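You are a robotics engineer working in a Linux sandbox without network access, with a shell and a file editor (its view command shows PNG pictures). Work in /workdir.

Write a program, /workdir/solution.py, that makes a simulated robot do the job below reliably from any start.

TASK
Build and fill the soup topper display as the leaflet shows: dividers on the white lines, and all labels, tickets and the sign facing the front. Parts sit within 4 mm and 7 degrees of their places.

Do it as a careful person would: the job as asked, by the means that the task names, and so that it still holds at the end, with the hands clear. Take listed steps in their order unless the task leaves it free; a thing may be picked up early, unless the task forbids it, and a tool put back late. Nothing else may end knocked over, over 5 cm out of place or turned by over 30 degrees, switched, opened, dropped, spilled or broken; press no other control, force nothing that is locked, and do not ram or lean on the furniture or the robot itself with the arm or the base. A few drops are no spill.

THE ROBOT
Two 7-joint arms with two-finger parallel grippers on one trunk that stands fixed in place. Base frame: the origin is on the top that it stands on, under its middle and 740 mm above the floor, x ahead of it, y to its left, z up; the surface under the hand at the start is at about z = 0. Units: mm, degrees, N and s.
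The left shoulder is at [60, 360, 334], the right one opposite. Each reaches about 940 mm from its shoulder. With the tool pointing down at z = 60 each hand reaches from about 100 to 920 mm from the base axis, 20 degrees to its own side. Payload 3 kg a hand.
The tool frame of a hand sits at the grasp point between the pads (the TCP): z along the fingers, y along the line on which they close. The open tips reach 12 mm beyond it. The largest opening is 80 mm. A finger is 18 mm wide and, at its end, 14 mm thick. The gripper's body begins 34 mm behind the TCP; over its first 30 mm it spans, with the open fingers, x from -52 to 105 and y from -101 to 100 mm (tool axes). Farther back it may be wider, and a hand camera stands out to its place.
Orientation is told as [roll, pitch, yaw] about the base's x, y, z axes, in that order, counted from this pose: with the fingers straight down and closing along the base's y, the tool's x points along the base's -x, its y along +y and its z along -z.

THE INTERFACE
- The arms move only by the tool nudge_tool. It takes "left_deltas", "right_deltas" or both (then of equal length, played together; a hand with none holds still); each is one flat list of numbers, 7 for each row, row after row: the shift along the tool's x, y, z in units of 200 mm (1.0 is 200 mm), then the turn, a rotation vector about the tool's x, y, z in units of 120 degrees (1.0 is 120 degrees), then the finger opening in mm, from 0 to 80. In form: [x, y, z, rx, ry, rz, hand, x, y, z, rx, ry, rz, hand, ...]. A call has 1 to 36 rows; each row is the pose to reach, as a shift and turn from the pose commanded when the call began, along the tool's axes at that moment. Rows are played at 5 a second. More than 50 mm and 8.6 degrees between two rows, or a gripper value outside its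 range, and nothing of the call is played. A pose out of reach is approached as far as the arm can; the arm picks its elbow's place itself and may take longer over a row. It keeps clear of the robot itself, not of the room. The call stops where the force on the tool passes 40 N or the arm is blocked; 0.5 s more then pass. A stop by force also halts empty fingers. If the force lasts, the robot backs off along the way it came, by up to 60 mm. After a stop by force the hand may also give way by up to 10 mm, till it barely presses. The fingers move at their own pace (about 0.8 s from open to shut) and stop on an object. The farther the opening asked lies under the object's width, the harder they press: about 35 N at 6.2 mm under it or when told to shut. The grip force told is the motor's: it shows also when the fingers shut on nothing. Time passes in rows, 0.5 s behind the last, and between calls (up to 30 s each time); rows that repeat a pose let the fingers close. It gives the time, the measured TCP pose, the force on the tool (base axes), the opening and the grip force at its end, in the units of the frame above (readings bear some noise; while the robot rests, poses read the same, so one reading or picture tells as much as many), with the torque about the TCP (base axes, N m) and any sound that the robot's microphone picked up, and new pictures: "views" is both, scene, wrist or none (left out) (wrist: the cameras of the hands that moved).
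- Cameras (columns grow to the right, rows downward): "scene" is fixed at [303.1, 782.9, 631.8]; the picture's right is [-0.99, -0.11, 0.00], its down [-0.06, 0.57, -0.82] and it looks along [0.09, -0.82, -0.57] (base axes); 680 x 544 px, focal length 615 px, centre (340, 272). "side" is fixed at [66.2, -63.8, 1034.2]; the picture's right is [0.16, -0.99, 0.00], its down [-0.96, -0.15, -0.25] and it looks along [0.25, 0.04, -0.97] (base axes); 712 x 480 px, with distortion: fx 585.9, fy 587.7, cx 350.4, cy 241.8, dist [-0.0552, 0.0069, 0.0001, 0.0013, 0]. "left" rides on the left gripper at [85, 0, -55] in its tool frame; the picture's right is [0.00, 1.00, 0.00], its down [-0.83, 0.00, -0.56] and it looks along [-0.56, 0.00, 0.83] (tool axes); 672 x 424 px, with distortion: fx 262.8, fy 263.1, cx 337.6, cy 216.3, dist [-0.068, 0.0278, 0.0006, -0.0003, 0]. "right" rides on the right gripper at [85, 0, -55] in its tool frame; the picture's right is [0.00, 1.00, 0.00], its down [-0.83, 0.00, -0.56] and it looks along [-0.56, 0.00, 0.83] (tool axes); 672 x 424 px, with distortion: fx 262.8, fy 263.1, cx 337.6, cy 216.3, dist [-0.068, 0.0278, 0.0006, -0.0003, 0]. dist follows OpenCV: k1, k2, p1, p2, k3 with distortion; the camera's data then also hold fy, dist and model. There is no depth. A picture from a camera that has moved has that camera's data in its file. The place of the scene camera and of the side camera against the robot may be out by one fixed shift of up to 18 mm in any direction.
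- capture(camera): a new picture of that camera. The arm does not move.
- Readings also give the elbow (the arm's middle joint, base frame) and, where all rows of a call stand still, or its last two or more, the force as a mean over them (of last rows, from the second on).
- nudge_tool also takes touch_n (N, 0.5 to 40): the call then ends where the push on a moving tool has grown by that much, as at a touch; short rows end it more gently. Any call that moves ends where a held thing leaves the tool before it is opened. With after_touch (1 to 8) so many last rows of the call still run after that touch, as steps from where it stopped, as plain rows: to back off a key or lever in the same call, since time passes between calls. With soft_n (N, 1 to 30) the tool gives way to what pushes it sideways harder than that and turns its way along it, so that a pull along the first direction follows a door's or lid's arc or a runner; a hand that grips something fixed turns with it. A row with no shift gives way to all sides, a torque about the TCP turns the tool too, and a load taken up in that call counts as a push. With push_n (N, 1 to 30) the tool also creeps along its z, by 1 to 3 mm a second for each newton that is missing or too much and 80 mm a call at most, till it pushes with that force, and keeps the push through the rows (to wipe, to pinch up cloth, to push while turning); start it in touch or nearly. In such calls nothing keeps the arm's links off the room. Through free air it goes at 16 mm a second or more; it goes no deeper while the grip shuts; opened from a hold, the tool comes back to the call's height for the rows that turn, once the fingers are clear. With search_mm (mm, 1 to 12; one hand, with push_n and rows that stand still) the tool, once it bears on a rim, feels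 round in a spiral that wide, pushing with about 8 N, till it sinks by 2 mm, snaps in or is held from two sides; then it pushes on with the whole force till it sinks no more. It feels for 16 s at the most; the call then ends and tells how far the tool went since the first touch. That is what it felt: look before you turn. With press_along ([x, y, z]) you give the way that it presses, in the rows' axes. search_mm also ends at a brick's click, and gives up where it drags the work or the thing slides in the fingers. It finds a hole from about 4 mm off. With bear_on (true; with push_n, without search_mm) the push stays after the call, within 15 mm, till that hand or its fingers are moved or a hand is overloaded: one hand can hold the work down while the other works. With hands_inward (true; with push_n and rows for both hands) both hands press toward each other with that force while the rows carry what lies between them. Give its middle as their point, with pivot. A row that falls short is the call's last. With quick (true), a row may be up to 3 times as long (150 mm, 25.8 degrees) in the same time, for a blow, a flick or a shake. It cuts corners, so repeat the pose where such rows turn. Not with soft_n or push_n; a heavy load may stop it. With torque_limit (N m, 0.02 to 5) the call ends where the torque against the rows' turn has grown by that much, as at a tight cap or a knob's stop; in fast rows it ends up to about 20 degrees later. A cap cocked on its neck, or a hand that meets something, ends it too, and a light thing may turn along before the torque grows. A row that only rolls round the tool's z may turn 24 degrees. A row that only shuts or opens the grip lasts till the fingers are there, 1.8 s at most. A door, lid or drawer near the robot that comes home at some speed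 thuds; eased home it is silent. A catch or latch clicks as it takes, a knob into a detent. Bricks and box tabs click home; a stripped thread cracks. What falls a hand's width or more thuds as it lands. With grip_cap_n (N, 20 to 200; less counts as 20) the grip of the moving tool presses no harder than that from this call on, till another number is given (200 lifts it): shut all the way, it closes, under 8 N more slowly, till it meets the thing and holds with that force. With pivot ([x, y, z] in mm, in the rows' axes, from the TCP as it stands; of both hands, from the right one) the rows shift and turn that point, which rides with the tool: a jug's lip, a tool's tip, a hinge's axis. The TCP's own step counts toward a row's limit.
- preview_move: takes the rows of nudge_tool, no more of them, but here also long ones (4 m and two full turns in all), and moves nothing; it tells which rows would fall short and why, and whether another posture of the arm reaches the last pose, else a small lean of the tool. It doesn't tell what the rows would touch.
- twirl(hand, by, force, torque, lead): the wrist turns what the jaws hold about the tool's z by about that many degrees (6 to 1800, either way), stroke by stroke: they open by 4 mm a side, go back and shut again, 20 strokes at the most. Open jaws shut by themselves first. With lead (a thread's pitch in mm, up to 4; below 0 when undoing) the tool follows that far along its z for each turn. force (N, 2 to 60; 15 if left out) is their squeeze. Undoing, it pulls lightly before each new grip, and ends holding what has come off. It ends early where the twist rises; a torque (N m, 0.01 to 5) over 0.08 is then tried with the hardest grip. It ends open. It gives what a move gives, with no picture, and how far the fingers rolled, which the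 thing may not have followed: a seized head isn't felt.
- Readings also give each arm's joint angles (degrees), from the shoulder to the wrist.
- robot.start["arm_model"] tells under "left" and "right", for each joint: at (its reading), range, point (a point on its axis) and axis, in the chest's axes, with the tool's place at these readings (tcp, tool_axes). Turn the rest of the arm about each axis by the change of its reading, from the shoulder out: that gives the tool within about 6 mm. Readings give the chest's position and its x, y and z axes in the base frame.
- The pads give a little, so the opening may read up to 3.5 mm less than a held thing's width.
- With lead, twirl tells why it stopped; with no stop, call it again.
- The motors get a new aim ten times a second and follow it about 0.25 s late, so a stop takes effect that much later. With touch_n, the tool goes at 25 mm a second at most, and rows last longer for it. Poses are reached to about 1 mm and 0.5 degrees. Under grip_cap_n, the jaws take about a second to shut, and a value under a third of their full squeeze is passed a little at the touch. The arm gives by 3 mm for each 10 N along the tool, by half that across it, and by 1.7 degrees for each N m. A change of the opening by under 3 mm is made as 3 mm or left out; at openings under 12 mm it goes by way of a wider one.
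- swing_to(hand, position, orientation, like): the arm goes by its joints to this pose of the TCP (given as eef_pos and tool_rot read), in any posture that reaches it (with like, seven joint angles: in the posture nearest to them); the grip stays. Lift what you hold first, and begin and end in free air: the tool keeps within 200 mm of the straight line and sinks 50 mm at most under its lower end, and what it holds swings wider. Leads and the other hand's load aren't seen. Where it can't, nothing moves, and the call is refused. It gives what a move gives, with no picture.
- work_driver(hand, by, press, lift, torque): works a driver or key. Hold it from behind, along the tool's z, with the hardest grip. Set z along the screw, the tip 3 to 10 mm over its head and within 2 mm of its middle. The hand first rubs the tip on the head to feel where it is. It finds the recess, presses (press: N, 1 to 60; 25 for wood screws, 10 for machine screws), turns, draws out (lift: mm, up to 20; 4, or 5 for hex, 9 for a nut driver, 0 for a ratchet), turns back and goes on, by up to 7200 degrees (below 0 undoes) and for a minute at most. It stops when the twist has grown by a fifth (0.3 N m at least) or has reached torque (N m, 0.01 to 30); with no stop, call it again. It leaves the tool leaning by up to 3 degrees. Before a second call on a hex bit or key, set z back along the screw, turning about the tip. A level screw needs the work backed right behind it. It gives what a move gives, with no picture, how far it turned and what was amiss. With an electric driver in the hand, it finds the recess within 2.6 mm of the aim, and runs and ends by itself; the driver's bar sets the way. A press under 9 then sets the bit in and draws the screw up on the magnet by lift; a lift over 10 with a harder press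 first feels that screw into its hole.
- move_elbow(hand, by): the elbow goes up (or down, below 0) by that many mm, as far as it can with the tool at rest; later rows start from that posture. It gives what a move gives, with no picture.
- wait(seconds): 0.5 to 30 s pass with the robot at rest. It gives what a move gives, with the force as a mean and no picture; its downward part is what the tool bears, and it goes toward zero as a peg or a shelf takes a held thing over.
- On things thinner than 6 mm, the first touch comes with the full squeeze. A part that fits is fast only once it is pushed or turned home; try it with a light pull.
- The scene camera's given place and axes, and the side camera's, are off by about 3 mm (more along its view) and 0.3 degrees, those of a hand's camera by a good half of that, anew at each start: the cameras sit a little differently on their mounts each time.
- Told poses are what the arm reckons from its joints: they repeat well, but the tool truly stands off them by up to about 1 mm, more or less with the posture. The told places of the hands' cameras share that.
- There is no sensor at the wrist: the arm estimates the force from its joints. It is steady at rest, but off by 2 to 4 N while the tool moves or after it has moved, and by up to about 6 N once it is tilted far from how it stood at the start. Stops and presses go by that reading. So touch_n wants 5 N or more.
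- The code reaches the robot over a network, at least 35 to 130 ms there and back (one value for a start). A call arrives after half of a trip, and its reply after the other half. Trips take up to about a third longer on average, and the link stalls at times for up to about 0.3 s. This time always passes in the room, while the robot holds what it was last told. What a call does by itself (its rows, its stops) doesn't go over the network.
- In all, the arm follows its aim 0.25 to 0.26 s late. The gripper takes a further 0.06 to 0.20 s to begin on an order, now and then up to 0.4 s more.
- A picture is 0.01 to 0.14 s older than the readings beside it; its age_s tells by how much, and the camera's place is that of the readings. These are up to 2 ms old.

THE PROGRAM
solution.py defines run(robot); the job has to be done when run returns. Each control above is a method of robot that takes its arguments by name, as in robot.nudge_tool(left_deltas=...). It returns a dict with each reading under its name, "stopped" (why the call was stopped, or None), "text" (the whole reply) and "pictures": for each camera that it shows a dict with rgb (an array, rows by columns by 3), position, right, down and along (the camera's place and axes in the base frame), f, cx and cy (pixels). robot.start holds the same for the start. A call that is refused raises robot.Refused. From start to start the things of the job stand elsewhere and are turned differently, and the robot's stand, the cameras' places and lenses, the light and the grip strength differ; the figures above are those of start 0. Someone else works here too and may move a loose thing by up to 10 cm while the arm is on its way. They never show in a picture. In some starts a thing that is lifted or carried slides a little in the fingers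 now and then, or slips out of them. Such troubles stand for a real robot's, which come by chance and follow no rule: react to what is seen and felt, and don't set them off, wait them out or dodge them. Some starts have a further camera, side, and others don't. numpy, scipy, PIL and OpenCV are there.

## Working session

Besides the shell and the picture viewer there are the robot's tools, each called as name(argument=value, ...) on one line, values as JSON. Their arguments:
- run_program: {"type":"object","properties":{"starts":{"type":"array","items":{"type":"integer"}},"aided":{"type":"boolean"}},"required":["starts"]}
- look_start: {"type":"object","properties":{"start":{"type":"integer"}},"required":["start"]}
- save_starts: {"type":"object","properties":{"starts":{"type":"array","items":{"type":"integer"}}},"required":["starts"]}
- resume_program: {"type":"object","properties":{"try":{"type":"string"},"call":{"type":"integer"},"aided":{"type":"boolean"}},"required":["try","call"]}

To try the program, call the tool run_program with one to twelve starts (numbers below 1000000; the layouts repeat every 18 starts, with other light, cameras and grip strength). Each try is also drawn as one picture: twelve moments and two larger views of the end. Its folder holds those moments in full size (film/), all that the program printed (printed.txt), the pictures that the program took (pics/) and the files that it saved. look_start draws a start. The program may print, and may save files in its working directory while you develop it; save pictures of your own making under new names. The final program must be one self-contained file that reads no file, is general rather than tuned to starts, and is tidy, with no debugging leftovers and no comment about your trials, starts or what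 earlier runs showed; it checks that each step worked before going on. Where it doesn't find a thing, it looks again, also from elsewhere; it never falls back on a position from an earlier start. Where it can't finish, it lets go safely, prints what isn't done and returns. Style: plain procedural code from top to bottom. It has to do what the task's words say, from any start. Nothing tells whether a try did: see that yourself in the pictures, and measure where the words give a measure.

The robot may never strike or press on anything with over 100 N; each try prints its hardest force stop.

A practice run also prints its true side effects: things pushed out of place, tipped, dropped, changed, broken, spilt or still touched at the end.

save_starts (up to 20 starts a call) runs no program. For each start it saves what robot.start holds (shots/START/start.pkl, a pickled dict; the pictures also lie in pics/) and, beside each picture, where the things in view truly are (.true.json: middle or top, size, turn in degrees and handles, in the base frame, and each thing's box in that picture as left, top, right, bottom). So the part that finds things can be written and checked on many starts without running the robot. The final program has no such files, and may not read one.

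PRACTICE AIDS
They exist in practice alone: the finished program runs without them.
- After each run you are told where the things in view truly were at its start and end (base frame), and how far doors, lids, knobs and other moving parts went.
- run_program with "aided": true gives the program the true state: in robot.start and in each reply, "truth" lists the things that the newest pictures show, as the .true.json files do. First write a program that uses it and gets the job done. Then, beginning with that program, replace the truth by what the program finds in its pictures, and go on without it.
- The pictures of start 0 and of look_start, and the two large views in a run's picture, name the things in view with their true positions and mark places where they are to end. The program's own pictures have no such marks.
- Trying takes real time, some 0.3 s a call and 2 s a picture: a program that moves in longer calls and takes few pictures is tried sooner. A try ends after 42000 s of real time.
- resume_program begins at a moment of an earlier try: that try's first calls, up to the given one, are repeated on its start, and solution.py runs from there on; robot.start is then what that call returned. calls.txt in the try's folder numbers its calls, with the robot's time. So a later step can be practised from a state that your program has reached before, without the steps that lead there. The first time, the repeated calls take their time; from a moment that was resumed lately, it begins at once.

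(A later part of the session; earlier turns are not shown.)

```bash
cd /workdir && cat dev/p7_plan.py
```

```text
# ---------------------------------------------------------------- choosing a hand and a grip

RELEASE = 9.0  # how much wider than a thing the fingers open to let it go
WIDE = 26.0  # and to take it from the other hand
LAID = 5.0  # the last stretch down to the bench is found by feel when a thing is laid down
FOOT_GUARD = 112.0  # the robot keeps a hand about this far from the axis of an arm's foot
IN_THE_AIR = Record(pose=np.eye(4))  # carries the seats to which things are only lifted


def strain(cell, hand, tool):
    """How awkward a tool pose is for an arm; infinite where it is not worth trying."""
    if tool[2, 2] > -0.45 or tool[2, 0] < -0.75:
        return np.inf
    roll, pitch, turn = station_of(cell, hand, tool)[3:]
    out = apply(tool, (0, 0, -190)) - cell.shoulder[hand]
    near, far = np.linalg.norm(out[:2]), np.linalg.norm(out)
    twist = abs(turn - np.degrees(np.arctan2(out[1], out[0])) + SIDE[hand] * 45)
    if near < 245 or far > 790 or twist > 172:
        return np.inf
    lean = 0.7 * (max(pitch, -2 * pitch) + abs(roll))
    cramp = max(0, 335 - near) * 0.6 + max(0, FOOT_GUARD - foot_room(cell, tool)) * 1.5
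    return lean + cramp + max(0, far - 700) * 0.4 + max(0, twist - 140)


def whim(cell):
    """A random cost that grows while the job makes no headway, so that other ways get their turn."""
    return 25 * max(0, cell.vain - 3) * cell.chance.random()


def holds(thing):
    """The grips by which a thing can be taken as it stands or lies."""
    if is_upright(thing.pose):
        return thing.kind.grips
    pose, found = straightened(thing.pose), []
    cloud = apply(pose, thing.kind.cloud)
    for point, axis, width in thing.kind.pinches:
        point, axis = apply(pose, point), pose[:3, :3] @ axis
        if abs(axis[2]) > 0.75:
            continue
        up = unit((0, 0, 1) - axis * axis[2])
        heights = ((cloud - point) @ up)[np.abs((cloud - point) @ np.cross(axis, up)) < 9]
        for side, pitch in grid((1, -1), (0, 20, -20, 30, -30, 40, -40, 50, 60)):
            tool = from_axes(point, side * axis, -up) @ frame(angles=(0, pitch, 0))
            reach = 12 * -(tool[:3, 2] @ up) + 9 * abs(tool[:3, 0] @ up)
            rise = max(0, heights.min() + reach + 1.5)
            if rise - reach < heights.max() - 1:
                found.append(Record(pose=np.linalg.inv(pose) @ frame(rise * up) @ tool, width=width, spare=10.0,
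                                    cost=rise + 30 * abs(axis[2]), sink=5 * (rise > 4)))
    return found


def free_height(scene, kind, pose):
    """How far a thing has to go straight up from a pose to be clear of all around it."""
    return next((height for height in range(12, 170, 3) if load_room(scene, kind, raised(pose, height)) > 6), None)


def way_in(cell, hand, tool, height):
    """The stations around a tool pose: drawn back, just above it, there, and lifted by the height.

    A hand is drawn back along its fingers, but near an arm's foot straight up."""
    above = frame(24 * unit((0, 0, 1) - tool[:3, 1] * tool[2, 1])) @ tool
    back = above @ frame((0, 0, -41))
    if foot_room(cell, back) < FOOT_GUARD + 15:
        back = max(back, raised(above, 41), key=lambda pose: foot_room(cell, pose))
    return [station_of(cell, hand, pose) for pose in (back, above, tool, raised(tool, height + SAG))]


def room_along(cell, scene, hand, stations, opening):
    return np.min([hand_room(cell, scene, hand, tool_at(station), opening)
                   for station in [stations[0], *between(stations[:3], 13, 7), *between(stations[2:], 13, 7)]], 0)


def takes(cell, things):
    """Every hand and grip that might take up one of the things."""
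    found = []
    for thing in things:
        pose = straightened(thing.pose)
        for grip in holds(thing):
            tool = pose @ grip.pose
            missed = sum(np.linalg.norm((tool - miss)[:3, 3]) < 15 and abs(tool[:3, 1] @ miss[:3, 1]) > 0.8
                         for miss in thing.misses)
            for hand in SIDE:
                cost = strain(cell, hand, tool) + grip.cost + 15 * (hand != cell.working) + 60 * missed + whim(cell)
                if cost < np.inf and (is_upright(pose) or not missed):
                    found.append(Record(thing=thing, hand=hand, grip=grip, cost=cost, rooms=None, reached=None))
    return sorted(found, key=lambda take: take.cost)


def plan_for(cell, take, seat, cost=0.0):
    leave = seat_pose(seat) @ take.grip.pose
    cost += take.cost + seat.cost + strain(cell, take.hand, leave) + 5 * (leave[0, 0] + 1)
    return Record(thing=take.thing, hand=take.hand, grip=take.grip, take=take, seat=seat, cost=cost)


def direct_plans(cell, things, seats):
    """The plans in which one hand takes one of the things to one of the seats."""
    return [plan for take in takes(cell, things)
            for plan in best_first(plan_for(cell, take, seat) for seat in seats)[:8]]


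def has_room(cell, scene, hand, kind, grip, pose):
    """Whether a hand with that grip has room to set a thing down at a pose, and to let it go."""
    height = free_height(scene, kind, pose)
    stations = height and way_in(cell, hand, pose @ grip.pose, height)
    return bool(height) and room_along(cell, scene, hand, stations, grip.width + RELEASE).min() > -1


def meetings(cell, thing, giver, hold, seats):
    """Poses in the air, and grips, for the other hand to take over a thing that is held so, to go to one of the seats.

    The two hands lean away from each other, best with their cameras towards the robot."""
    taker, scene, grips, found = OTHER[giver], obstacles(cell, thing), [], []
    for grip in thing.kind.grips:
        if abs(grip.pose[:3, 2] @ hold.pose[:3, 2]) < 0.55 and grip.pose[2, 2] < -0.45:
            ends = best_first(Record(pose=pose, cost=seat.cost + strain(cell, taker, pose @ grip.pose))
                              for seat, pose in zip(seats, map(seat_pose, seats)))
            cost = grip.cost / 3 - 10 * grip.pose[:3, 0] @ hold.pose[:3, 0]
            grips += [Record(grip=grip, ends=ends, cost=cost + end.cost) for end in ends[:1]]
    clear = (one for one in best_first(grips) if fits_hand(thing.kind, one.grip)
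             and hands_clear(hold.pose, hold.width + RELEASE, one.grip.pose, min(80, one.grip.width + WIDE))
             and any(has_room(cell, scene, taker, thing.kind, one.grip, end.pose) for end in one.ends[:8]))
    for one in islice(clear, 4):
        first, second, middle = hold.pose[:3, 2], one.grip.pose[:3, 2], (hold.pose + one.grip.pose)[:3, 3] / 2
        vee = from_axes(middle, SIDE[giver] * unit(second - first), -unit(first + second))
        for x, z, tilt, turn in grid((400, 480), (220, 300), (0, -12, 12), (0, -30, 30, -60, 60)):
            pose = frame((x, 0, z), (tilt, 0, turn)) @ np.linalg.inv(vee)
            tools = {giver: pose @ hold.pose, taker: pose @ one.grip.pose}
            cost = sum(strain(cell, hand, tool) + 40 * max(0, tool[0, 0] + 0.3) for hand, tool in tools.items())
            found.append(Record(pose=pose, grip=one.grip, cost=one.cost + cost + abs(turn) / 6))
    return best_first(found)


def passing_plans(cell, thing, seats):
    """The plans in which one hand lifts a thing so that the other can take it over, for one of the seats."""
    plans = {False: [], True: []}
    for take in takes(cell, [thing]):
        plan = plan_for(cell, take, new_seat(IN_THE_AIR, raised(straightened(thing.pose), 150)))
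        lay_out(cell, plan)
        if not plan.blockers or len(plans[True]) < 3 and can_be_cleared(cell, plan):
            for meeting in meetings(cell, thing, take.hand, take.grip, seats)[:1]:
                plan.cost += meeting.cost
                plans[bool(plan.blockers)].append(plan)
        if len(plans[False]) > 20:
            break
    return plans[False] + plans[True]


def fits_hand(kind, grip):
    """Whether the open hand has room round the thing itself."""
    return box_distance(apply(np.linalg.inv(grip.pose), kind.cloud), hand_bounds(grip.width + grip.spare)).min() > 2


def lay_out_take(cell, scene, take):
    """Work out the way to a thing and up with it, and the room that this leaves the open and the shut fingers."""
    kind, grip, pose = take.thing.kind, take.grip, straightened(take.thing.pose)
    take.lift, take.rooms = free_height(scene, kind, pose), np.r_[np.zeros(len(scene.things)), -9]
    if take.lift and fits_hand(kind, grip):
        take.stations = way_in(cell, take.hand, pose @ grip.pose, take.lift)
        take.rooms = np.minimum(room_along(cell, scene, take.hand, take.stations, grip.width + grip.spare),
                                hand_room(cell, scene, take.hand, pose @ grip.pose, grip.width))


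def lay_out(cell, plan):
    """Work out a plan's ways in and out, and what stands in them; the bench and its walls count as None."""
    take, goal, scene = plan.take, seat_pose(plan.seat), obstacles(cell, plan.thing)
    if take.rooms is None:
        lay_out_take(cell, scene, take)
    drop = take.rooms[-1] > -1.5 and free_height(scene, plan.thing.kind, goal)
    plan.blockers, plan.room = [None], -9
    if drop:
        plan.leave = way_in(cell, plan.hand, goal @ plan.grip.pose, drop)
        rooms = np.minimum(take.rooms, room_along(cell, scene, plan.hand, plan.leave, plan.grip.width + RELEASE))
        plan.blockers, plan.room = [[*scene.things, None][k] for k in np.flatnonzero(rooms < 0)], rooms.min()


def workable(cell, plan):
    """Whether the arm can do the whole of a plan from where it is."""
    hand, grip, take = plan.hand, plan.grip, plan.take
    load = (plan.thing.kind, np.linalg.inv(grip.pose))
    carry = route(cell, obstacles(cell, plan.thing), hand, take.stations[3], plan.leave[3], grip.width, load)
    if carry is None:
        return False
    take_over(cell, hand)
    cell.opening[hand] = min(80.0, grip.width + grip.spare)
    if way_to(cell, hand, take.stations[0], take.stations[1:] + carry + plan.leave[2::-1]) is not None:
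        return True
    take.reached = take.reached or way_to(cell, hand, take.stations[0], take.stations[1:]) is not None
    return False


def best_first(plans):
    return sorted((plan for plan in plans if plan.cost < np.inf), key=lambda plan: plan.cost)


def may_be_moved(cell, blocker, thing):
    """Whether a blocker may be moved to get at a thing.

    Loose products always may. Products and the sign come off the base for a thing that has fallen or that
    sits there badly, and dividers for one that has fallen."""
    fallen = not is_upright(thing.pose)
    if blocker.kind is DIVIDER:
        return fallen
    if blocker.on is cell.base:
        return (is_product(blocker) or blocker.kind is SIGN) and (fallen or thing.on is cell.base)
    return is_product(blocker)


def can_be_cleared(cell, plan):
    """Whether a plan that is laid out would do, once what may be moved is out of its way."""
    if not all(blocker and may_be_moved(cell, blocker, plan.thing) for blocker in plan.blockers):
        return False
    hand, take, leave = plan.hand, plan.take.stations, plan.leave
    come, carry = bowed(cell, hand, station_now(cell, hand), take[3]), bowed(cell, hand, take[3], leave[3])
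    return arm_follows(cell, hand, [*come, take[3], take[2], take[3], *carry, leave[3], leave[2]])


def choose(cell, plans):
    """The best plan that can be done now, and a better one for which room can be made; each may be None."""
    plans, clear, blocked, tried = best_first(plans)[:600], [], None, 0
    for k, plan in enumerate(plans):
        hindered = plan.take.rooms is not None and plan.take.rooms.min() < 0
        if plan.take.reached is not False and not (hindered and blocked):
            lay_out(cell, plan)
            if not plan.blockers:
                plan.cost += 2 * max(0, 6 - plan.room) + 20 * max(0, 2 - plan.room)
                clear.append(plan)
            elif blocked is None and can_be_cleared(cell, plan):
                blocked = plan
        clear.sort(key=lambda one: one.cost)
        while clear and tried < 40 and (k + 1 == len(plans) or clear[0].cost <= plans[k + 1].cost):
            best = clear.pop(0)
            if best.take.reached is not False:
                tried += 1
                log("  try", best.thing.name, best.hand, best.take.stations[2], best.leave[2], "width", best.grip.width, "cost", best.cost, "room", best.room)  #dev
                if workable(cell, best):
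                    return best, blocked
    return None, blocked


def free_spots(cell, thing, attitude=np.eye(4), avoid=()):
    """New seats on the open bench, away from the stations to avoid, for a thing turned as the attitude tells."""
    (_, back), (right, left) = bench(cell)
    spots = grid(np.arange(180, back - 130, 25), np.arange(right + 130, left - 130, 25))
    scene = obstacles(cell, thing)
    room = cKDTree(scene.points[scene.points[:, 2] < 200, :2]).query(spots)[0]
    from_base = np.abs((spots - cell.base.pose[:2, 3]) @ cell.base.pose[:2, :2])
    feet = np.array([np.linalg.norm(spots - shoulder[:2], axis=1) for shoulder in cell.shoulder.values()])
    distances = np.linalg.norm(spots - thing.pose[:2, 3], axis=1)
    costs = distances / 15 + np.maximum(0, 115 - room) + np.maximum(0, 350 - feet.min(0)) / 3
    costs += np.maximum(0, right + 280 - spots[:, 1]) / 4
    if not is_upright(attitude):  # a hand that sets it up leans, and needs more room
        costs += np.maximum(0, 380 - spots[:, 0]) / 2 + np.maximum(0, 180 - room) / 2
    costs[distances < 60 * (thing.hand is None)] = np.inf
    for station in avoid:
        costs[np.linalg.norm(spots - station[:2], axis=1) < 170] = np.inf
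    attitude = raised(resting(thing.kind, attitude), 0 if is_upright(attitude) else LAID)
    radius = np.linalg.norm(apply(attitude, thing.kind.cloud)[:, :2], axis=1).max()
    costs[(room < radius + 25) | ((from_base[:, 0] < 235) & (from_base[:, 1] < 215))] = np.inf
    chosen = []
    while len(chosen) < 32 and costs.min() < np.inf:
        best = np.argmin(costs)
        for turn in range(-135, 181, 45):
            place = frame((*spots[best], 0), (0, 0, turn)) @ attitude
            chosen.append(new_seat(None, place, costs[best] + abs(turn) / 8 + whim(cell)))
        costs[np.linalg.norm(spots - spots[best], axis=1) < 70] = np.inf
    return chosen


def fixed_seats(cell, thing):
    """The slots and holders of the base and the block that take a part, either way round."""
    if thing.kind is DIVIDER:
        on_base, on_block = frame([(0, y, FLOOR) for y in LINES]), RAILS
    elif thing.kind is SIGN:
        on_base, on_block = [frame((SIGN_X, 0, FLOOR))], [STAND]
    elif is_product(thing):
        return []
    else:
        on_base, on_block = frame([(TICKET_X, y, FLOOR) for y in LANES.values()]), HOLDERS
    return [new_seat(carrier, place @ FLIPS[turned], 20 * turned * (thing.kind is not DIVIDER))
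            for carrier, places in ((cell.base, on_base), (cell.block, on_block))
            for place in places for turned in (0, 1)]


def resting_places(cell, thing, avoid=()):
    """Where a thing can stand and wait, other than where it stands now and away from the stations to avoid.

    No part waits on the base before its step has come."""
    if is_product(thing):
        return free_spots(cell, thing, avoid=avoid)
    stands = thing.hand is None and is_upright(thing.pose)
    divided = all(one.on is cell.base for one in cell.things if one.kind is DIVIDER)
    due = thing.kind is DIVIDER or divided and thing.kind is not SIGN
    scene = obstacles(cell, thing, cell.base, cell.block)
    seats = [seat for seat in fixed_seats(cell, thing) if load_room(scene, thing.kind, seat_pose(seat)) > 1
             and (due or seat.carrier is cell.block) and not (stands and gap(seat_pose(seat), thing.pose)[0] < 15)]
    for seat in seats:
        seat.cost += 40 * (seat.carrier is cell.base and thing.kind is not DIVIDER)
        seat.cost += sum(max(0, 170 - np.linalg.norm(seat_pose(seat)[:2, 3] - station[:2])) for station in avoid)
    return seats


def stepping_stones(cell, thing, seats):
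    """The resting places from which a thing could go on to one of the seats."""
    found, pose = [], thing.pose
    for seat in resting_places(cell, thing):
        thing.pose = seat_pose(seat)
        for plan in best_first(direct_plans(cell, [thing], seats))[:12]:
            lay_out(cell, plan)
            if can_be_cleared(cell, plan):
                found.append(new_seat(seat.carrier, seat.place, seat.cost + plan.cost))
                break
    thing.pose = pose
    return found


def drag_shifts(cell, scene, thing):
    """Shifts of a fallen thing along the bench to where the fingers have more room for it, the best first."""
    kind, found, ((_, back), (right, left)) = thing.kind, [], bench(cell)
    cloud, heart = apply(thing.pose, kind.cloud), apply(thing.pose, kind.heart)
    flat, lowest = frame((*heart[:2], 0)) @ resting(kind, straightened(thing.pose, 0)), cloud[:, 2].min()
    pinches = [(flat @ grip.pose, grip.width + grip.spare) for grip in holds(Record(kind=kind, pose=flat))]
    pinches = [(tool, opening) for tool, opening in pinches if tool[2, 2] < -0.99][:8]
    higher = cKDTree(scene.points[scene.points[:, 2] > lowest + 2, :2])
    for bearing, length in grid(np.arange(24) * np.pi / 12, (25, 45, 80, 120, 160, 200)[:6 if lowest < 5 else 3]):
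        shift = length * np.array([np.cos(bearing), np.sin(bearing), 0])
        bumps = sum(higher.query((cloud + shift * k / length)[:, :2])[0].min() < 3 for k in np.arange(length, 10, -15))
        rooms = [max(min(hand_room(cell, scene, hand, frame(shift) @ tool, opening)[:-1].min(),
                         10 - strain(cell, hand, frame(shift) @ tool) / 3) for hand in SIDE)
                 for tool, opening in pinches]
        gain = 2 * np.clip([*rooms, 0], -15, 8).mean() + 25 * (max(rooms, default=0) > 2)
        again = any(np.linalg.norm((heart + shift - place)[:2]) < 40 for place in thing.drawn_from)
        x, y, _ = heart + shift
        astray = max(0, 170 - x, x - back + 130, right + 130 - y, y - left + 130)
        found.append(Record(shift=shift, cost=length / 25 + 8 * bumps + 30 * again + astray / 3 - gain))
    return [one.shift for one in best_first(found)]


def drags(cell, thing):
    """Hands and stations to draw a fallen thing by its top to a better place, the best first."""
    cloud, heart = apply(thing.pose, thing.kind.cloud), apply(thing.pose, thing.kind.heart)
    scene, longest = obstacles(cell, thing), np.ptp(thing.kind.solids[0].corners, axis=0)
    ahead, starts = thing.pose[:3, np.argmax(longest)] * longest.max() * 0.35, []
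    for spot, pitch, turn in grid((0, 1, -1), (0, 20, -20, 35), range(0, 360, 30)):
        point = heart + spot * ahead
        point[2] = cloud[np.linalg.norm((cloud - point)[:, :2], axis=1) < 14, 2].max() + abs(pitch) / 6
        tool = frame(point, (0, pitch, turn)) @ DOWN @ frame((0, 0, -12))
        if hand_room(cell, scene, "left", tool, 0).min() > -1:
            starts += [Record(hand=hand, tool=tool, ahead=spot * ahead, cost=strain(cell, hand, tool) + 20 * abs(spot))
                       for hand in SIDE]
    for shift in drag_shifts(cell, scene, thing)[:60] if starts else ():
        ways = [start for start in best_first(starts) if start.ahead @ shift > -1]
        for start in ways[::len(ways) // 25 + 1]:
            tools = [frame(by) @ start.tool for by in ((0, 0, 30), (0, 0, 0), shift, shift + (0, 0, 60))]
            if strain(cell, start.hand, tools[2]) < 90 and hand_room(cell, scene, start.hand, tools[2], 0).min() > -1:
                stations = [station_of(cell, start.hand, tool) for tool in tools]
                if room_along(cell, scene, start.hand, stations, 0).min() > -1:
                    yield start.hand, stations


def ticket_room(cell, block):
    """The least room to the arms' feet for a hand that takes a ticket by its faces, with the block at that pose."""
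    hold = frame((0, 0, 35), (0, 0, 90)) @ DOWN
    return min((foot_room(cell, block @ thing.place @ hold) for thing in others(cell)
                if thing.on is cell.block and thing.kind in TICKETS.values()), default=np.inf)


def block_places(cell):
    """Poses to which the block can be slid to give more room at its tickets, the best first."""
    block, present, found = cell.block, ticket_room(cell, cell.block.pose), []
    scene = obstacles(cell, block, *[thing for thing in cell.things if thing.on is block])
    for move_by in grid(range(0, 141, 10), range(-60, 61, 15), (0, 12, -12)):
        poses = [frame((*move_by[:2] * share, 0)) @ block.pose @ frame(angles=(0, 0, move_by[2] * share))
                 for share in (0.5, 1)]
        room = ticket_room(cell, poses[1])
        if room > present + 10 and all(load_room(scene, BLOCK, raised(pose, 9)) > 8 for pose in poses):
            cost = np.linalg.norm(move_by * (1, 1, 2)) + 5 * max(0, FOOT_GUARD + 15 - room)
            found.append(Record(pose=poses[1], cost=cost))
    return [one.pose for one in best_first(found)]


def slides(cell, goal):
    """Hands, grips on an empty rail and stations to slide the block to a pose, the best first."""
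    block = cell.block
    scene, rest = obstacles(cell), obstacles(cell, block, *[thing for thing in cell.things if thing.on is block])
    ways = [Record(hand=hand, grip=grip) for grip in RAIL_GRIPS for hand in SIDE]
    for one in ways:
        strains = [strain(cell, one.hand, pose @ one.grip.pose) for pose in (block.pose, goal)]
        one.cost = one.grip.cost + 15 * (one.hand != cell.working) + sum(strains)
    for one in best_first(ways):
        come, leave = [way_in(cell, one.hand, level(pose) @ one.grip.pose, 0)[:3] for pose in (block.pose, goal)]
        opening = one.grip.width + one.grip.spare
        if min(room_along(cell, scene, one.hand, come, opening).min(),
               room_along(cell, rest, one.hand, [come[2], *leave[::-1]], opening).min()) > 0:
            yield one.hand, one.grip, come + leave[::-1]
```

```bash
cd /workdir && cat dev/p8_do.py
```

```text
# ---------------------------------------------------------------- picking up and setting down

SHIFTS = ((0, 0), (0, 0), (1.5, 1.5), (-1.5, -1.5), (1.5, -1.5), (-1.5, 1.5))  # of the tries at a seat


def grasp(cell, hand, thing, grip, pose):
    """Shut the fingers on a thing that is at that pose; True if they hold it."""
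    set_fingers(cell, hand, 0, grip_cap_n=thing.kind.squeeze)
    log("  gripped", cell.readings[hand + "_grip_width"], cell.readings[hand + "_grasp_force"], cell.readings[hand + "_ft_force"])  #dev
    if not grips_well(cell, hand, grip):
        set_fingers(cell, hand, grip.width + grip.spare)
        return False
    off = np.linalg.inv(tool_now(cell, hand)) @ pose @ grip.pose
    turn = np.degrees(np.arctan2(off[0, 2], off[2, 2]))  # in all other ways the fingers line it up
    thing.in_tool = frame((off[0, 3], 0, off[2, 3]), (0, turn, 0)) @ np.linalg.inv(grip.pose)
    thing.hand, thing.grip, thing.on, thing.place, thing.views, thing.misses = hand, grip, None, None, [], []
    return True


def pick_up(cell, plan):
    """Grip and lift a thing as planned; False if a closer look calls for a new plan."""
    thing, hand, grip = plan.thing, plan.hand, plan.grip
    take_over(cell, hand)
    cell.opening[hand] = min(80.0, grip.width + grip.spare)
    travel(cell, hand, plan.take.stations[0])
    planned = straightened(thing.pose)
    unchanged = look_at(cell, hand, thing)
    pose = straightened(thing.pose)
    shift, turn = gap(planned, pose)
    plan.take.rooms = None
    lay_out(cell, plan)
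    if not unchanged or shift > 15 or turn > 20 or plan.room < -1.5:
        log("  new plan needed", shift, turn, [one and one.name for one in plan.blockers])  #dev
        return False
    back, above, there, _ = [tool_at(station) for station in plan.take.stations]
    go(cell, hand, *[back] * (shift > 3 or turn > 5), above)
    short = feel_to(cell, hand, there, 4)
    if short < 3 and grip.sink:
        feel_to(cell, hand, frame(grip.sink * unit((there - above)[:3, 3])) @ there, 1)
    if short > 3 + grip.sink or not grasp(cell, hand, thing, grip, pose):
        go(cell, hand, above, back)
        thing.misses.append(there)
        lose(thing)
        raise Setback("the fingers missed the " + thing.name)
    go(cell, hand, raised(tool_now(cell, hand), plan.take.lift + SAG), step=10)
    return True


def parted(hand, station):
    """The station to which a hand goes on from a meeting: to its own side, and upright."""
    return np.r_[station[:3] + (20, 130 * SIDE[hand], 20), 0, 0, station[5]]


def meet(cell, thing, meeting):
    """Hold a thing out at a meeting, and bring the other hand close; gives the tool pose that takes it."""
    giver, taker, grip = thing.hand, OTHER[thing.hand], meeting.grip
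    cell.opening[taker] = min(80.0, grip.width + WIDE)
    back, there = [station_of(cell, taker, meeting.pose @ grip.pose @ frame((0, 0, -short))) for short in (50, 0)]
    scene = obstacles(cell, thing)
    way = route(cell, scene, taker, station_now(cell, taker), back, 80)
    if not (way and room_at(cell, scene, taker, there, 80) > 10
            and arm_follows(cell, taker, [*way, there, parted(taker, there)])):
        raise NoWay("the " + taker + " hand cannot get to the other")
    station = station_of(cell, giver, meeting.pose @ np.linalg.inv(thing.in_tool))
    travel(cell, giver, station, onward=[parted(giver, station)])
    locate_load(cell, look(cell, giver), thing)
    back, there = [station_of(cell, taker, thing.pose @ grip.pose @ frame((0, 0, -short))) for short in (50, 0)]
    travel(cell, taker, back, onward=[there])
    return tool_at(there)


def hand_over(cell, thing):
    """Let the other hand take a held thing, in a grip that sets it upright; False if the hands cannot meet."""
    giver, taker = thing.hand, OTHER[thing.hand]
    hold = Record(pose=np.linalg.inv(thing.in_tool), width=thing.grip.width)
    for meeting in meetings(cell, thing, giver, hold, resting_places(cell, thing))[:60]:
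        with suppress(NoWay):
            there = meet(cell, thing, meeting)
            log("  PASS", thing.name, giver, station_now(cell, giver), station_of(cell, taker, there))  #dev
            if feel_to(cell, taker, there, 4) > 3 or not grasp(cell, taker, thing, meeting.grip, thing.pose):
                thing.misses.append(there)
                go(cell, taker, there @ frame((0, 0, -50)))
                raise Setback("the " + taker + " hand could not take the " + thing.name + " over")
            set_fingers(cell, giver, hold.width + RELEASE)
            go(cell, giver, tool_now(cell, giver) @ frame((0, 0, -45)), step=12)
            for hand in (giver, taker):
                with suppress(NoWay):
                    travel(cell, hand, parted(hand, station_now(cell, hand)))
            return True
    return False


def line_up(cell, thing, seat, height, shift):
    """Bring the held thing that high over its seat, by eye; gives the tool pose that seats it."""
    hand = thing.hand
    for _ in range(4):
        view = look(cell, hand)
        if seat.carrier is not None:
            locate_carrier(cell, [view], seat.carrier)
        if locate_load(cell, view, thing) > 3.5 and is_product(thing) and seat.carrier is cell.base:
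            raise Setback("the " + thing.name + " has tilted in the fingers")
        aim = frame((*shift, 0)) @ seat_pose(seat) @ np.linalg.inv(thing.in_tool)
        distance, turn = gap(raised(aim, height), tool_now(cell, hand))
        log("    off aim", vec(np.linalg.inv(tool_now(cell, hand)) @ raised(aim, height)))  #dev
        if distance < 1.5 and turn < 0.8:
            break
        go(cell, hand, raised(aim, height + 4), raised(aim, height), step=6)
    return aim


def lower_in(cell, thing, seat, aim, height):
    """Lower the held thing from that height, feeling for its slot if it meets a rim; True if it is in.

    One that has slid down in the fingers comes to rest early, but below the rim."""
    hand, step = thing.hand, 4 if is_product(thing) else 1.5
    beyond = 1.5 if is_upright(seat.place) else LAID + 3
    go(cell, hand, raised(aim, height - 3))
    first = short = feel_to(cell, hand, raised(aim, -beyond), step) - beyond
    log("  lowered: short", short, "lateral", (tool_now(cell, hand) - aim)[:2, 3], cell.readings[hand + "_ft_force"], cell.readings[hand + "_grip_width"])  #dev
    if is_product(thing) or seat.carrier is None:
        return short < 13 or seat.carrier is None
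    if short > 3:
        short = feel_to(cell, hand, raised(aim, -1.5), step, 10) - 1.5
    rim = 24 if thing.kind is SIGN else 13.5 if thing.kind is DIVIDER and seat.carrier is cell.base else 8
    if short > rim:
        cell.readings = cell.robot.nudge_tool(**rows_for(cell, hand, [station_now(cell, hand)] * 2),
                                              push_n=8, search_mm=4, press_along=straight_down(cell, hand))
        follow_load(cell, hand)
        short = (tool_now(cell, hand) - aim)[2, 3]
        log("  searched:", (tool_now(cell, hand) - aim)[:3, 3], cell.readings[hand + "_ft_force"])  #dev
    return (short < rim or first - short > 7) and not has_given_way(cell, thing)


def has_given_way(cell, thing):
    """Whether a part that is still held has turned in the fingers, and so is not down in its seat."""
    slide = likeliest_slide(cell, [look(cell, thing.hand)], thing)
    return slide is not None and gap(slide, np.eye(4))[1] > 4.5


def set_down(cell, thing, seat):
    """Set the held thing on a seat, let it go and measure it."""
    hand, scene = thing.hand, obstacles(cell, thing)
    aim, height = seat_pose(seat) @ np.linalg.inv(thing.in_tool), free_height(scene, thing.kind, seat_pose(seat))
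    stations = height and way_in(cell, hand, aim, height)
    if not height or room_along(cell, scene, hand, stations, thing.grip.width + RELEASE).min() < -3:
        raise NoWay("there is no room to set the " + thing.name + " down")
    travel(cell, hand, stations[3], onward=stations[2::-1])
    height += SAG
    for shift in SHIFTS:
        aim = line_up(cell, thing, seat, height, shift)
        if lower_in(cell, thing, seat, aim, height):
            break
        go(cell, hand, raised(tool_now(cell, hand), 8), raised(aim, height + 4), raised(aim, height), step=6)
    else:
        raise Setback("the " + thing.name + " does not go into its seat")
    thing.hand, thing.on, thing.place = None, seat.carrier, seat.carrier and seat.place
    set_fingers(cell, hand, thing.grip.width + RELEASE)
    put(cell, thing, seat_pose(seat))
    back, above = [tool_at(station) for station in way_in(cell, hand, tool_now(cell, hand), 0)[:2]]
    with suppress(Setback):
        go(cell, hand, above, back, step=12)
    if is_upright(seat.place) and not thing.unread:
        look_at(cell, hand, thing)
    else:
        lose(thing)  # how it has come to lie, or which end is up, has to be seen anew


def set_anywhere(cell, thing, seats):
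    """Set a held thing on the best of the seats that takes it; False if none does."""
    hand = thing.hand
    take_over(cell, hand)
    for seat in seats:
        seat.cost += strain(cell, hand, seat_pose(seat) @ np.linalg.inv(thing.in_tool))
    for seat in best_first(seats):
        log("  put away", thing.name, seat_pose(seat)[:3, 3], seat.cost)  #dev
        try:
            set_down(cell, thing, seat)
            return True
        except NoWay:
            continue
        except Setback:
            if thing.hand is None or seat.carrier is None or seat.carrier.pose is None:
                raise
    return False


def put_away(cell, thing):
    """Set a held thing wherever it can wait: in a proper place, with one hand or both, else on the open bench."""
    if set_anywhere(cell, thing, resting_places(cell, thing)):
        return
    if not thing.misses and hand_over(cell, thing) and set_anywhere(cell, thing, resting_places(cell, thing)):
        return
    held = DOWN @ thing.in_tool
    attitudes = (np.eye(4), straightened(held, 0, np.argmin(thing.kind.size)), straightened(held, 0), held)
    if not any(set_anywhere(cell, thing, free_spots(cell, thing, attitude)) for attitude in attitudes):
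        raise Setback("the " + thing.name + " cannot be set down")


def move_aside(cell, thing, avoid):
    """Move a thing away from the stations to avoid, or first one that stands in its way; False if none can be."""
    for _ in range(3):
        log("aside:", thing.name, thing.pose[:3, 3])  #dev
        plan, blocked = choose(cell, direct_plans(cell, [thing], resting_places(cell, thing, avoid)))
        if plan is not None or blocked is None:
            break
        thing, avoid = blocked.blockers[0], avoid + [blocked.take.stations[2], blocked.leave[2]]
    return carry_out(cell, plan)


def make_room(cell, blocked):
    """Move a thing that stands in the way of a plan; False if there is none that can be moved."""
    return blocked is not None and move_aside(cell, blocked.blockers[0], [blocked.take.stations[2], blocked.leave[2]])


def clear_around(cell, thing):
    """Move a loose product away from around a thing; False if there is none that can be moved."""
    place = apply(thing.pose, thing.kind.heart)
    near = [Record(thing=one, cost=np.linalg.norm((one.pose[:3, 3] - place)[:2])) for one in others(cell, thing)
            if is_product(one) and one.on is None and is_upright(one.pose)]
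    return any(move_aside(cell, one.thing, [place]) for one in best_first(near) if one.cost < 160)


def carry_out(cell, plan):
    """Do as a plan tells; False if there is none."""
    if plan is not None and pick_up(cell, plan):
        if plan.seat.carrier is IN_THE_AIR:
            put_away(cell, plan.thing)
        else:
            set_down(cell, plan.thing, plan.seat)
    return plan is not None


def bring(cell, things, seats):
    """Take one of the things to one of the seats, or first make room if that pays; False if no hand can do either."""
    plan, blocked = choose(cell, direct_plans(cell, things, seats))
    pays = blocked is not None and (plan is None or plan.cost > blocked.cost + 70)
    return pays and make_room(cell, blocked) or carry_out(cell, plan)


def drag_clear(cell, thing):
    """Put the shut fingers on a fallen thing and draw it to where it has more room; False if no hand can."""
    for hand, (above, start, end, up) in islice(drags(cell, thing), 40):
        take_over(cell, hand)
        cell.opening[hand] = 0.0
        try:
            travel(cell, hand, above, onward=[start, end, up])
        except NoWay:
            continue
        log("DRAG", thing.name, hand, start, end)  #dev
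        set_fingers(cell, hand, 0)
        thing.drawn_from.append(apply(thing.pose, thing.kind.heart))
        lose(thing)
        thing.misses, thing.last_pose = [], frame(end[:3] - start[:3]) @ thing.last_pose
        feel_to(cell, hand, raised(tool_at(start), -8), 3)
        path = station_now(cell, hand) + np.outer(np.linspace(0, 1, 31), end - start)  # slowly, to follow a slope
        cell.readings = cell.robot.nudge_tool(**rows_for(cell, hand, path), push_n=7, touch_n=20,
                                              press_along=straight_down(cell, hand))
        log("  dragged", station_now(cell, hand), cell.readings[hand + "_ft_force"])  #dev
        draw_up(cell)
        return True
    return False


def slide_with(cell, hand, grip, goal):
    """Pinch a rail of the block, which the hand is above, and slide it to a pose."""
    block = cell.block
    start = level(locate_carrier(cell, [look(cell, hand)], block))
    _, above, there, _ = [tool_at(station) for station in way_in(cell, hand, start @ grip.pose, 0)]
    go(cell, hand, above)
    if feel_to(cell, hand, there, 4) < 3:
        set_fingers(cell, hand, 0, grip_cap_n=BLOCK.squeeze)
        log("  pinched", cell.readings[hand + "_grip_width"], cell.readings[hand + "_ft_force"])  #dev
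        if grips_well(cell, hand, grip):
            held = np.linalg.inv(start) @ tool_now(cell, hand)
            move(cell, hand, [station_of(cell, hand, goal @ held, joints_now(cell, hand)[6])], 6)
            log("  slid", cell.readings[hand + "_grip_width"], cell.readings[hand + "_ft_force"])  #dev
            put(cell, block, level(tool_now(cell, hand) @ np.linalg.inv(held)))
            cell.way_back = np.linalg.inv(block.pose) @ start @ cell.way_back
        set_fingers(cell, hand, grip.width + grip.spare)
    back, above, _, _ = [tool_at(station) for station in way_in(cell, hand, tool_now(cell, hand), 0)]
    go(cell, hand, above, back, step=12)
    locate_carrier(cell, [look(cell, hand)], block)


def slide_block(cell, goals):
    """Slide the block to the first of the poses that a hand can take it to; False if there is none."""
    for goal in goals[:6]:
        for hand, grip, stations in islice(slides(cell, goal), 12):
            take_over(cell, hand)
            cell.opening[hand] = grip.width + grip.spare
            with suppress(NoWay):
                travel(cell, hand, stations[0], onward=stations[1:])
                log("SLIDE", hand, stations[2], stations[3])  #dev
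                slide_with(cell, hand, grip, goal)
                return True
    return False


def block_is_off(cell):
    """Whether the block has been slid, and is still to be slid back."""
    shift, turn = gap(cell.way_back, np.eye(4))
    return shift > 30 or turn > 15


def tend_block(cell, step):
    """Slide the block out where its tickets are too near an arm's foot, and back after them; False if it stays."""
    if step is not None and step.group == "tickets":
        return ticket_room(cell, cell.block.pose) < FOOT_GUARD and slide_block(cell, block_places(cell))
    if step is not None and step.group == "dividers":
        return False
    return block_is_off(cell) and slide_block(cell, [level(cell.block.pose @ cell.way_back)])


def stand_up(cell, thing):
    """One move towards having a fallen thing upright; False if none can be made.

    It is set up with one hand or with both; else it is laid or drawn into the open, or room is made round it."""
    log("STAND UP", thing.name)  #dev
    seats, blocked = resting_places(cell, thing), None
    for planner in (lambda: direct_plans(cell, [thing], seats), lambda: passing_plans(cell, thing, seats),
                    lambda: direct_plans(cell, [thing], free_spots(cell, thing, straightened(thing.pose)))):
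        plan, hindered = choose(cell, planner())
        if carry_out(cell, plan):
            if thing.pose is not None and is_upright(thing.pose) and thing.kind is not DIVIDER:
                lose(thing)  # which way it faces has to be seen anew
            return True
        blocked = blocked or hindered
    if not is_product(thing) and len(thing.drawn_from) % 3 < 2:
        return drag_clear(cell, thing) or make_room(cell, blocked) or clear_around(cell, thing)
    return make_room(cell, blocked) or clear_around(cell, thing) or drag_clear(cell, thing)


# ---------------------------------------------------------------- the job

def leaflet_steps(cell):
    """What goes where on the base, in the leaflet's order; within a group the order is free."""
    places = [("dividers", "divider", 0, y) for y in LINES[::-1]]
    places += [("tickets", colour + " ticket", TICKET_X, LANES[colour]) for colour in ("yellow", "green", "red")]
    places += [(name, name, x, LANES[kind.colour]) for name, kind in PRODUCTS.items() for x in (PRODUCT_X, -PRODUCT_X)]
    places += [("sign", "sign", SIGN_X, 0)]
    return [Record(group=group, name=name, repeats=0,
                   seats=[new_seat(cell.base, frame((x, y, FLOOR)) @ flip) for flip in FLIPS[:1 + (name == "divider")]])
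            for group, name, x, y in places]


def occupant(cell, step):
    return next((thing for thing in others(cell) if thing.name == step.name and thing.on is cell.base
                 and gap(thing.place, step.seats[0].place)[0] < 10), None)


def is_done(cell, step):
    """Whether a step's thing sits in its place; one that has been set anew is allowed a little more."""
    thing, more = occupant(cell, step), min(step.repeats, 2)
    if thing is None or cell.base.pose is None:
        return False
    gaps = [gap(thing.pose, seat_pose(seat)) for seat in step.seats]
    return any(shift < 3 + 0.5 * more and turn < 6.3 + more for shift, turn in gaps)


def things_for(cell, steps, step):
    """The things that could fill a step's place: the one that sits there badly, else all that are not placed."""
    placed = [occupant(cell, other) for other in steps if is_done(cell, other)]
    if occupant(cell, step) is not None:
        return [occupant(cell, step)]
    return [thing for thing in cell.things if thing.name == step.name and thing not in placed]


def advance(cell, steps, group):
    """One move towards a group of steps: a thing straight to its place or by way of another, else the block out."""
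    due = [(step, things_for(cell, steps, step)) for step in steps if step.group == group and not is_done(cell, step)]
    for step, things in due:
        log("STEP", step.name, step.seats[0].place[:2, 3], cell.readings["time_s"], "AGAIN" * (occupant(cell, step) is not None))  #dev
        step.repeats += occupant(cell, step) is not None
        if bring(cell, things, step.seats):
            return
        if any(bring(cell, [thing], stepping_stones(cell, thing, step.seats)) for thing in things):
            return
    if not slide_block(cell, block_places(cell)):
        raise Setback("the " + due[0][0].name + " cannot be reached")


def work(cell, steps):
    """Put right whatever is amiss, else go on with the first step that is not done."""
    find_lost(cell)
    held = [thing for thing in cell.things if thing.hand is not None]
    fallen = [thing for thing in cell.things if not is_upright(thing.pose)]
    step = next((step for step in steps if not is_done(cell, step)), None)
    if held:
        put_away(cell, held[0])
    elif fallen:
        if not any(stand_up(cell, thing) for thing in sorted(fallen, key=height_of, reverse=True)):
            raise Setback("the fallen " + fallen[0].name + " cannot be taken up")
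    elif not tend_block(cell, step) and step is not None:
        advance(cell, steps, step.group)
    find_lost(cell)
    inspect(cell)


def recover(cell, start_afresh):
    """Raise the hands after a setback; when setbacks follow each other, the arms go back to their first posture."""
    draw_up(cell)
    for hand in SIDE:
        if start_afresh and not cell.parked[hand]:
            with suppress(Setback, cell.robot.Refused):
                swing_home(cell, hand)


def let_go(cell):
    """Lower what a hand still holds until it rests on something, and take the hands clear."""
    for hand in sorted(SIDE, key=cell.parked.get):
        thing = held_by(cell, hand)
        if thing is not None:
            with suppress(Setback):
                feel_to(cell, hand, raised(tool_now(cell, hand), -tool_now(cell, hand)[2, 3]), 4)
            lose(thing)
            set_fingers(cell, hand, thing.grip.width + RELEASE)
            draw_up(cell)
        with suppress(Setback):
            park(cell, hand)


def new_cell(robot):
    """All that is known of the robot and the bench.

    vain counts the rounds since a step was last done; way_back leads from the block to where it first stood."""
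    start = robot.start
    cell = Record(robot=robot, readings=start, bench_middle=None, way_back=np.eye(4), working="right",
                  vain=0, chance=np.random.default_rng(0), grey={}, mount={}, shoulder={}, arm={},
                  opening=dict.fromkeys(SIDE, 80.0), parked=dict.fromkeys(SIDE, False),
                  stopped={hand: [] for hand in SIDE}, correction=dict.fromkeys(SIDE, np.eye(4)))
    cell.base, cell.block = new_thing("base", BASE), new_thing("block", BLOCK)
    cell.leaflet = new_thing("leaflet", LEAFLET)
    cell.things = [cell.base, cell.block, cell.leaflet, new_thing("mast", MAST, np.eye(4))]
    cell.things += [new_thing(name, kind) for name, kind in PRODUCTS.items() for _ in range(2)]
    for hand in SIDE:
        cell.mount[hand] = np.linalg.inv(tool_now(cell, hand)) @ told_camera(start["pictures"][hand])
        cell.arm[hand] = arm_model(start, hand)
        cell.shoulder[hand] = cell.arm[hand].points[0]
        cell.things.append(new_thing("arm foot", ARM_FOOT, frame((*cell.shoulder[hand][:2], 0))))
    return cell


def run(robot):
    cell = new_cell(robot)
    if not take_stock(cell):
        print("Not done: nothing is built, for the base, the leaflet or the block is not to be seen.")
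        return
    steps, most, trouble = leaflet_steps(cell), 0, None
    while cell.vain < 20:
        try:
            work(cell, steps)
            trouble = None
        except (Setback, robot.Refused) as setback:
            log("SETBACK", setback)  #dev
            trouble = setback
            recover(cell, cell.vain > 0 and cell.vain % 2 == 0)
        done = sum(is_done(cell, step) for step in steps)
        if done == len(steps) and trouble is None and not block_is_off(cell):
            break
        cell.vain += 1
        if done > most:
            most, cell.vain, cell.stopped = done, 0, {hand: [] for hand in SIDE}
    let_go(cell)
    left = [step.name for step in steps if not is_done(cell, step)] + ["putting the block back"] * block_is_off(cell)
    if left or trouble:
        print("Not done:", ", ".join(left) or "the last check", "(%s)" % trouble if trouble else "")
```

```bash
cd /workdir && grep -n "def search_all_ways" -A62 dev/p4_see.py && cat dev/t57.py && cat dev/lost.py && cat dev/mkres.py && cat dev/ed.py
```

```text
408:def search_all_ways(cell, views, thing, region, guesses):
409-    """The few poses, standing, lying or leaning, in which a thing covers its colour in the pictures best."""
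410-    kind, starts = thing.kind, list(guesses)
411-    turns = np.tile(np.eye(4), (500, 1, 1))
412-    turns[:, :3, :3] = Rotation.random(500, 2).as_matrix()
413-    turns = turns @ frame(-kind.heart)
414-    for height in (5, 20, 35, 55, 80, 110):
415-        for place in likely_places(cell, views, thing, height, region, 2, 0.025):
416-            poses = frame(place) @ turns
417-            scores = coverage(views, votes(cell, views, thing, place), kind, poses, 100)
418-            starts += list(poses[np.argsort(-scores)[:2]])
419-    for rounds, count in ((8, 10), (30, 5)):
420-        found = [tumble(views, votes(cell, views, thing, apply(pose, kind.heart)), kind, pose, rounds)
421-                 for pose in starts]
422-        starts = []
423-        for score, pose in sorted(found, key=lambda pair: -pair[0]):
424-            if score > 0 and len(starts) < count and not any(same_place(kind, pose, other) for other in starts):
425-                starts.append(pose)
426-    return starts
from lost import *
import off,collections
A=sys.argv[1:]; tags=[a for a in A if ':' in a]; kinds=[a for a in A if a.isalpha() and a not in('v','d')]; half=[int(a) for a in A if a.isdigit()]
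for a in A:
    if '=' in a: k,x=a.split('='); off.P[k]=eval(x)
S=collections.defaultdict(lambda:[0,0]); ims=[]; T=0; bad=[]
for tag,cell,V,t,reg,tr in cases(lambda o:(not tags or o['tag'] in tags) and (not kinds or o['name'].split()[-1] in kinds) and (not half or o['n']%2==half[0])):
    off.VERB='v' in A; t0=time.time(); p=find_anyhow(cell,V,t,reg); T+=time.time()-t0; off.VERB=False; kind=t.name.split()[-1]; ok=False
    if p is not None:
        e=apply(p,t.kind.middle)-tr['centre']; tilt=np.degrees(np.arccos(np.clip(p[2,2],-1,1))); dt=abs(tilt-tr['tilt'])
        if kind=='divider': dt=min(dt,abs(180-tilt-tr['tilt']))
        ok=np.linalg.norm(e)<4.5 and dt<8 and (tr['tilt']>10 or kind=='divider' or abs(wrap(yaw(p)-tr['yaw']-90))<20)
    S[kind][0]+=ok; S[kind][1]+=1
    if not ok: bad.append('%s %s %s'%(tag,t.name[:9],'none' if p is None else '%s %d/%d y%d'%(np.int32(np.round(e)),tilt,tr['tilt'],wrap(yaw(p)-tr['yaw']-90))))
    if 'd' in A and (tags or not ok):
        t.pose=p if p is not None else frame((0,0,-900)); r=max(t.kind.size)*.6; z=2 if r>40 else 3
        for w in (V+V)[:4]:
            im=crop(draw(cell,w,[t],z),w,tr['centre']+grid((-r,r),(-r,r),(-r*.7,r*.7)),z,20)
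            if not im.size: im=np.zeros((9,9,3),np.uint8)
            s=min(1,200/im.shape[0],260/im.shape[1]); ims.append(cv2.resize(im,None,fx=s,fy=s,interpolation=cv2.INTER_AREA))
print(A,' '.join('%s %d/%d'%(k,*x) for k,x in sorted(S.items())),'%ds'%T); print('; '.join(bad))
if ims: sheet('a',ims[:24],4)
# data set of searches for lost things: python3 lost.py -> lost/*.pkl ; cases()
from off import *
import pickle,glob,os
os.makedirs('/workdir/dev/lost',exist_ok=True)
def collect():
    for f in sorted(glob.glob('/workdir/runs/*/rec.pkl')):
        run=f.split('/')[-2]; dst='/workdir/dev/lost/'+run+'.pkl'
        if os.path.exists(dst) or run<'014': continue
        out=[]
        try:
            for n,_,cell,v,t in snaps(run,'find_anyhow'):
                w=t.name.split(); T=[x for x in cell.robot.truth or [] if w[0] in x['name'] and w[-1] in x['name']]
                known=[apply(o.pose,o.kind.middle) for o in others(cell,t) if o.name==t.name]
                T=[x for x in T if all(np.linalg.norm(k-x['centre'])>12 for k in known)]
                reg=cell.args[0][0]; T=[x for x in T if reg[0][0]<x['centre'][0]<reg[0][1] and reg[1][0]<x['centre'][1]<reg[1][1]]
                if not T: continue
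                mid=np.mean(reg,1); tr=min(T,key=lambda x:np.linalg.norm(x['centre'][:2]-mid))
                if any(o['name']==t.name and np.linalg.norm(np.subtract(o['truth']['centre'],tr['centre']))<3 and np.linalg.norm(np.mean(o['region'],1)-mid)<50 for o in out): continue
                ix=lambda a:None if a is None else [o is a for o in cell.things].index(True)
                out.append(dict(run=run,n=n,name=t.name,truth=tr,region=reg,k=ix(t),bench=cell.bench_middle,things=[(o.name,o.pose,ix(o.on),o.place,o.last_pose) for o in cell.things],
                    views=[{**{k:x for k,x in vars(w).items() if k!='fingers'},'rgb':cv2.imencode('.png',w.rgb)[1]} for w in cell.views]))
        except Exception as e: print(run,repr(e)[:80])
        pickle.dump(out,open(dst,'wb'))
        if out: print(run,len(out),end='; ')
def cases(pick=lambda o:True):
    for f in sorted(glob.glob('/workdir/dev/lost/*.pkl')):
      for o in pickle.load(open(f,'rb')):
        o['tag']='%s:%d'%(o['run'].replace('_start','_'),o['n'])
        if not pick(o): continue
        cell=Record(things=[new_thing(t[0],KINDS[t[0]],t[1]) for t in o['things']],robot=Record(truth=[o['truth']]),bench_middle=o['bench']); cell.base,cell.block,cell.leaflet=cell.things[:3]
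        for th,t in zip(cell.things,o['things']): th.on,th.place,th.last_pose=None if t[2] is None else cell.things[t[2]],t[3],t[4]
        V=[Record(**v) for v in o['views']]
        for v in V: v.fingers=finger_solids(v.opening); v.rgb=cv2.imdecode(v.rgb,-1); v.evidence={}; v.block=cell.block.pose
        yield o['tag'],cell,V,cell.things[o['k']],o['region'],o['truth']
if __name__=='__main__': collect()
# mkres.py RUN 'setup code' : builds solution.py that goes on from a moment of a try without a log
exec(open('/workdir/dev/off.py').read())
import base64,zlib,os
run=sys.argv[1]; cell=pic_cell(run); start=dict(cell.robot.start); start['pictures']={k:{q:x for q,x in p.items() if q!='rgb'} for k,p in start['pictures'].items()}
ix=lambda t:None if t is None else [o is t for o in cell.things].index(True)
st=dict(start=start,things=[(t.name,t.pose,ix(t.on),t.place) for t in cell.things],correction=cell.correction,grey=cell.grey,bench=cell.bench_middle)
open('/workdir/dev/exp_res.py','w').write('''
import base64,zlib,pickle
_S=pickle.loads(zlib.decompress(base64.b64decode(%r)))
_K={'base':BASE,'block':BLOCK,'leaflet':LEAFLET,'mast':MAST,'arm foot':ARM_FOOT,'divider':DIVIDER,'sign':SIGN,**PRODUCTS,**{c+' ticket':k for c,k in TICKETS.items()}}
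_nc=new_cell
def new_cell(robot):
    robot.start=_S['start']; cell=_nc(robot); cell.readings=robot.wait(seconds=0.5); return cell
def take_stock(cell):
    cell.correction,cell.grey,cell.bench_middle=_S['correction'],_S['grey'],_S['bench']
    cell.things=[new_thing(t[0],_K[t[0]],t[1]) for t in _S['things']]
    for th,t in zip(cell.things,_S['things']): th.on,th.place=None if t[2] is None else cell.things[t[2]],t[3]
    cell.base,cell.block,cell.leaflet=cell.things[:3]
    for h in SIDE: cell.opening[h]=round(cell.readings[h+'_grip_width']); cell.parked[h]=cell.readings[h+'_eef_pos'][2]>420
    D=[t for t in cell.things if t.kind is DIVIDER]; T={t.kind.colour:t for t in cell.things if 'ticket' in t.name}
    def seat(t,x,y): t.on,t.place=cell.base,frame((x,y,FLOOR)); put(cell,t,cell.base.pose@t.place)
    %s
    return True
'''%(base64.b64encode(zlib.compress(_pk.dumps(st))),sys.argv[2]))
os.system('python3 /workdir/dev/mk.py /workdir/dev/exp_res.py')
ns=sorted(int(f.split('/')[-1].split('_')[0]) for f in _g.glob('/workdir/runs/%s/pics/*_[lr]*.json'%run))[2:]
cs=[int(l.split()[0]) for l in open('/workdir/runs/%s/calls.txt'%run) if 'capture' in l]
print({n:c for n,c in zip(ns,cs) if str(n) in sys.argv[3:]})
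import glob,re
def _p(f):
    g=glob.glob('/workdir/dev/'+f+'_*.py'); return g[0] if g else '/workdir/dev/'+f
def sub(f,a,b,n=1):
    f=_p(f); s=open(f).read(); assert s.count(a)>=1,(f,a); assert n==0 or s.count(a)==n,(f,a,s.count(a)); open(f,'w').write(s.replace(a,b))
def func(f,name,new):
    f=_p(f); s=open(f).read(); a=s.index('def '+name+'(')
    body=s[a:]; k=re.search(r'\n\n\n(?=\S)',body); end=a+k.start() if k else len(s.rstrip('\n'))
    open(f,'w').write(s[:a]+new.strip('\n')+s[end:])
```

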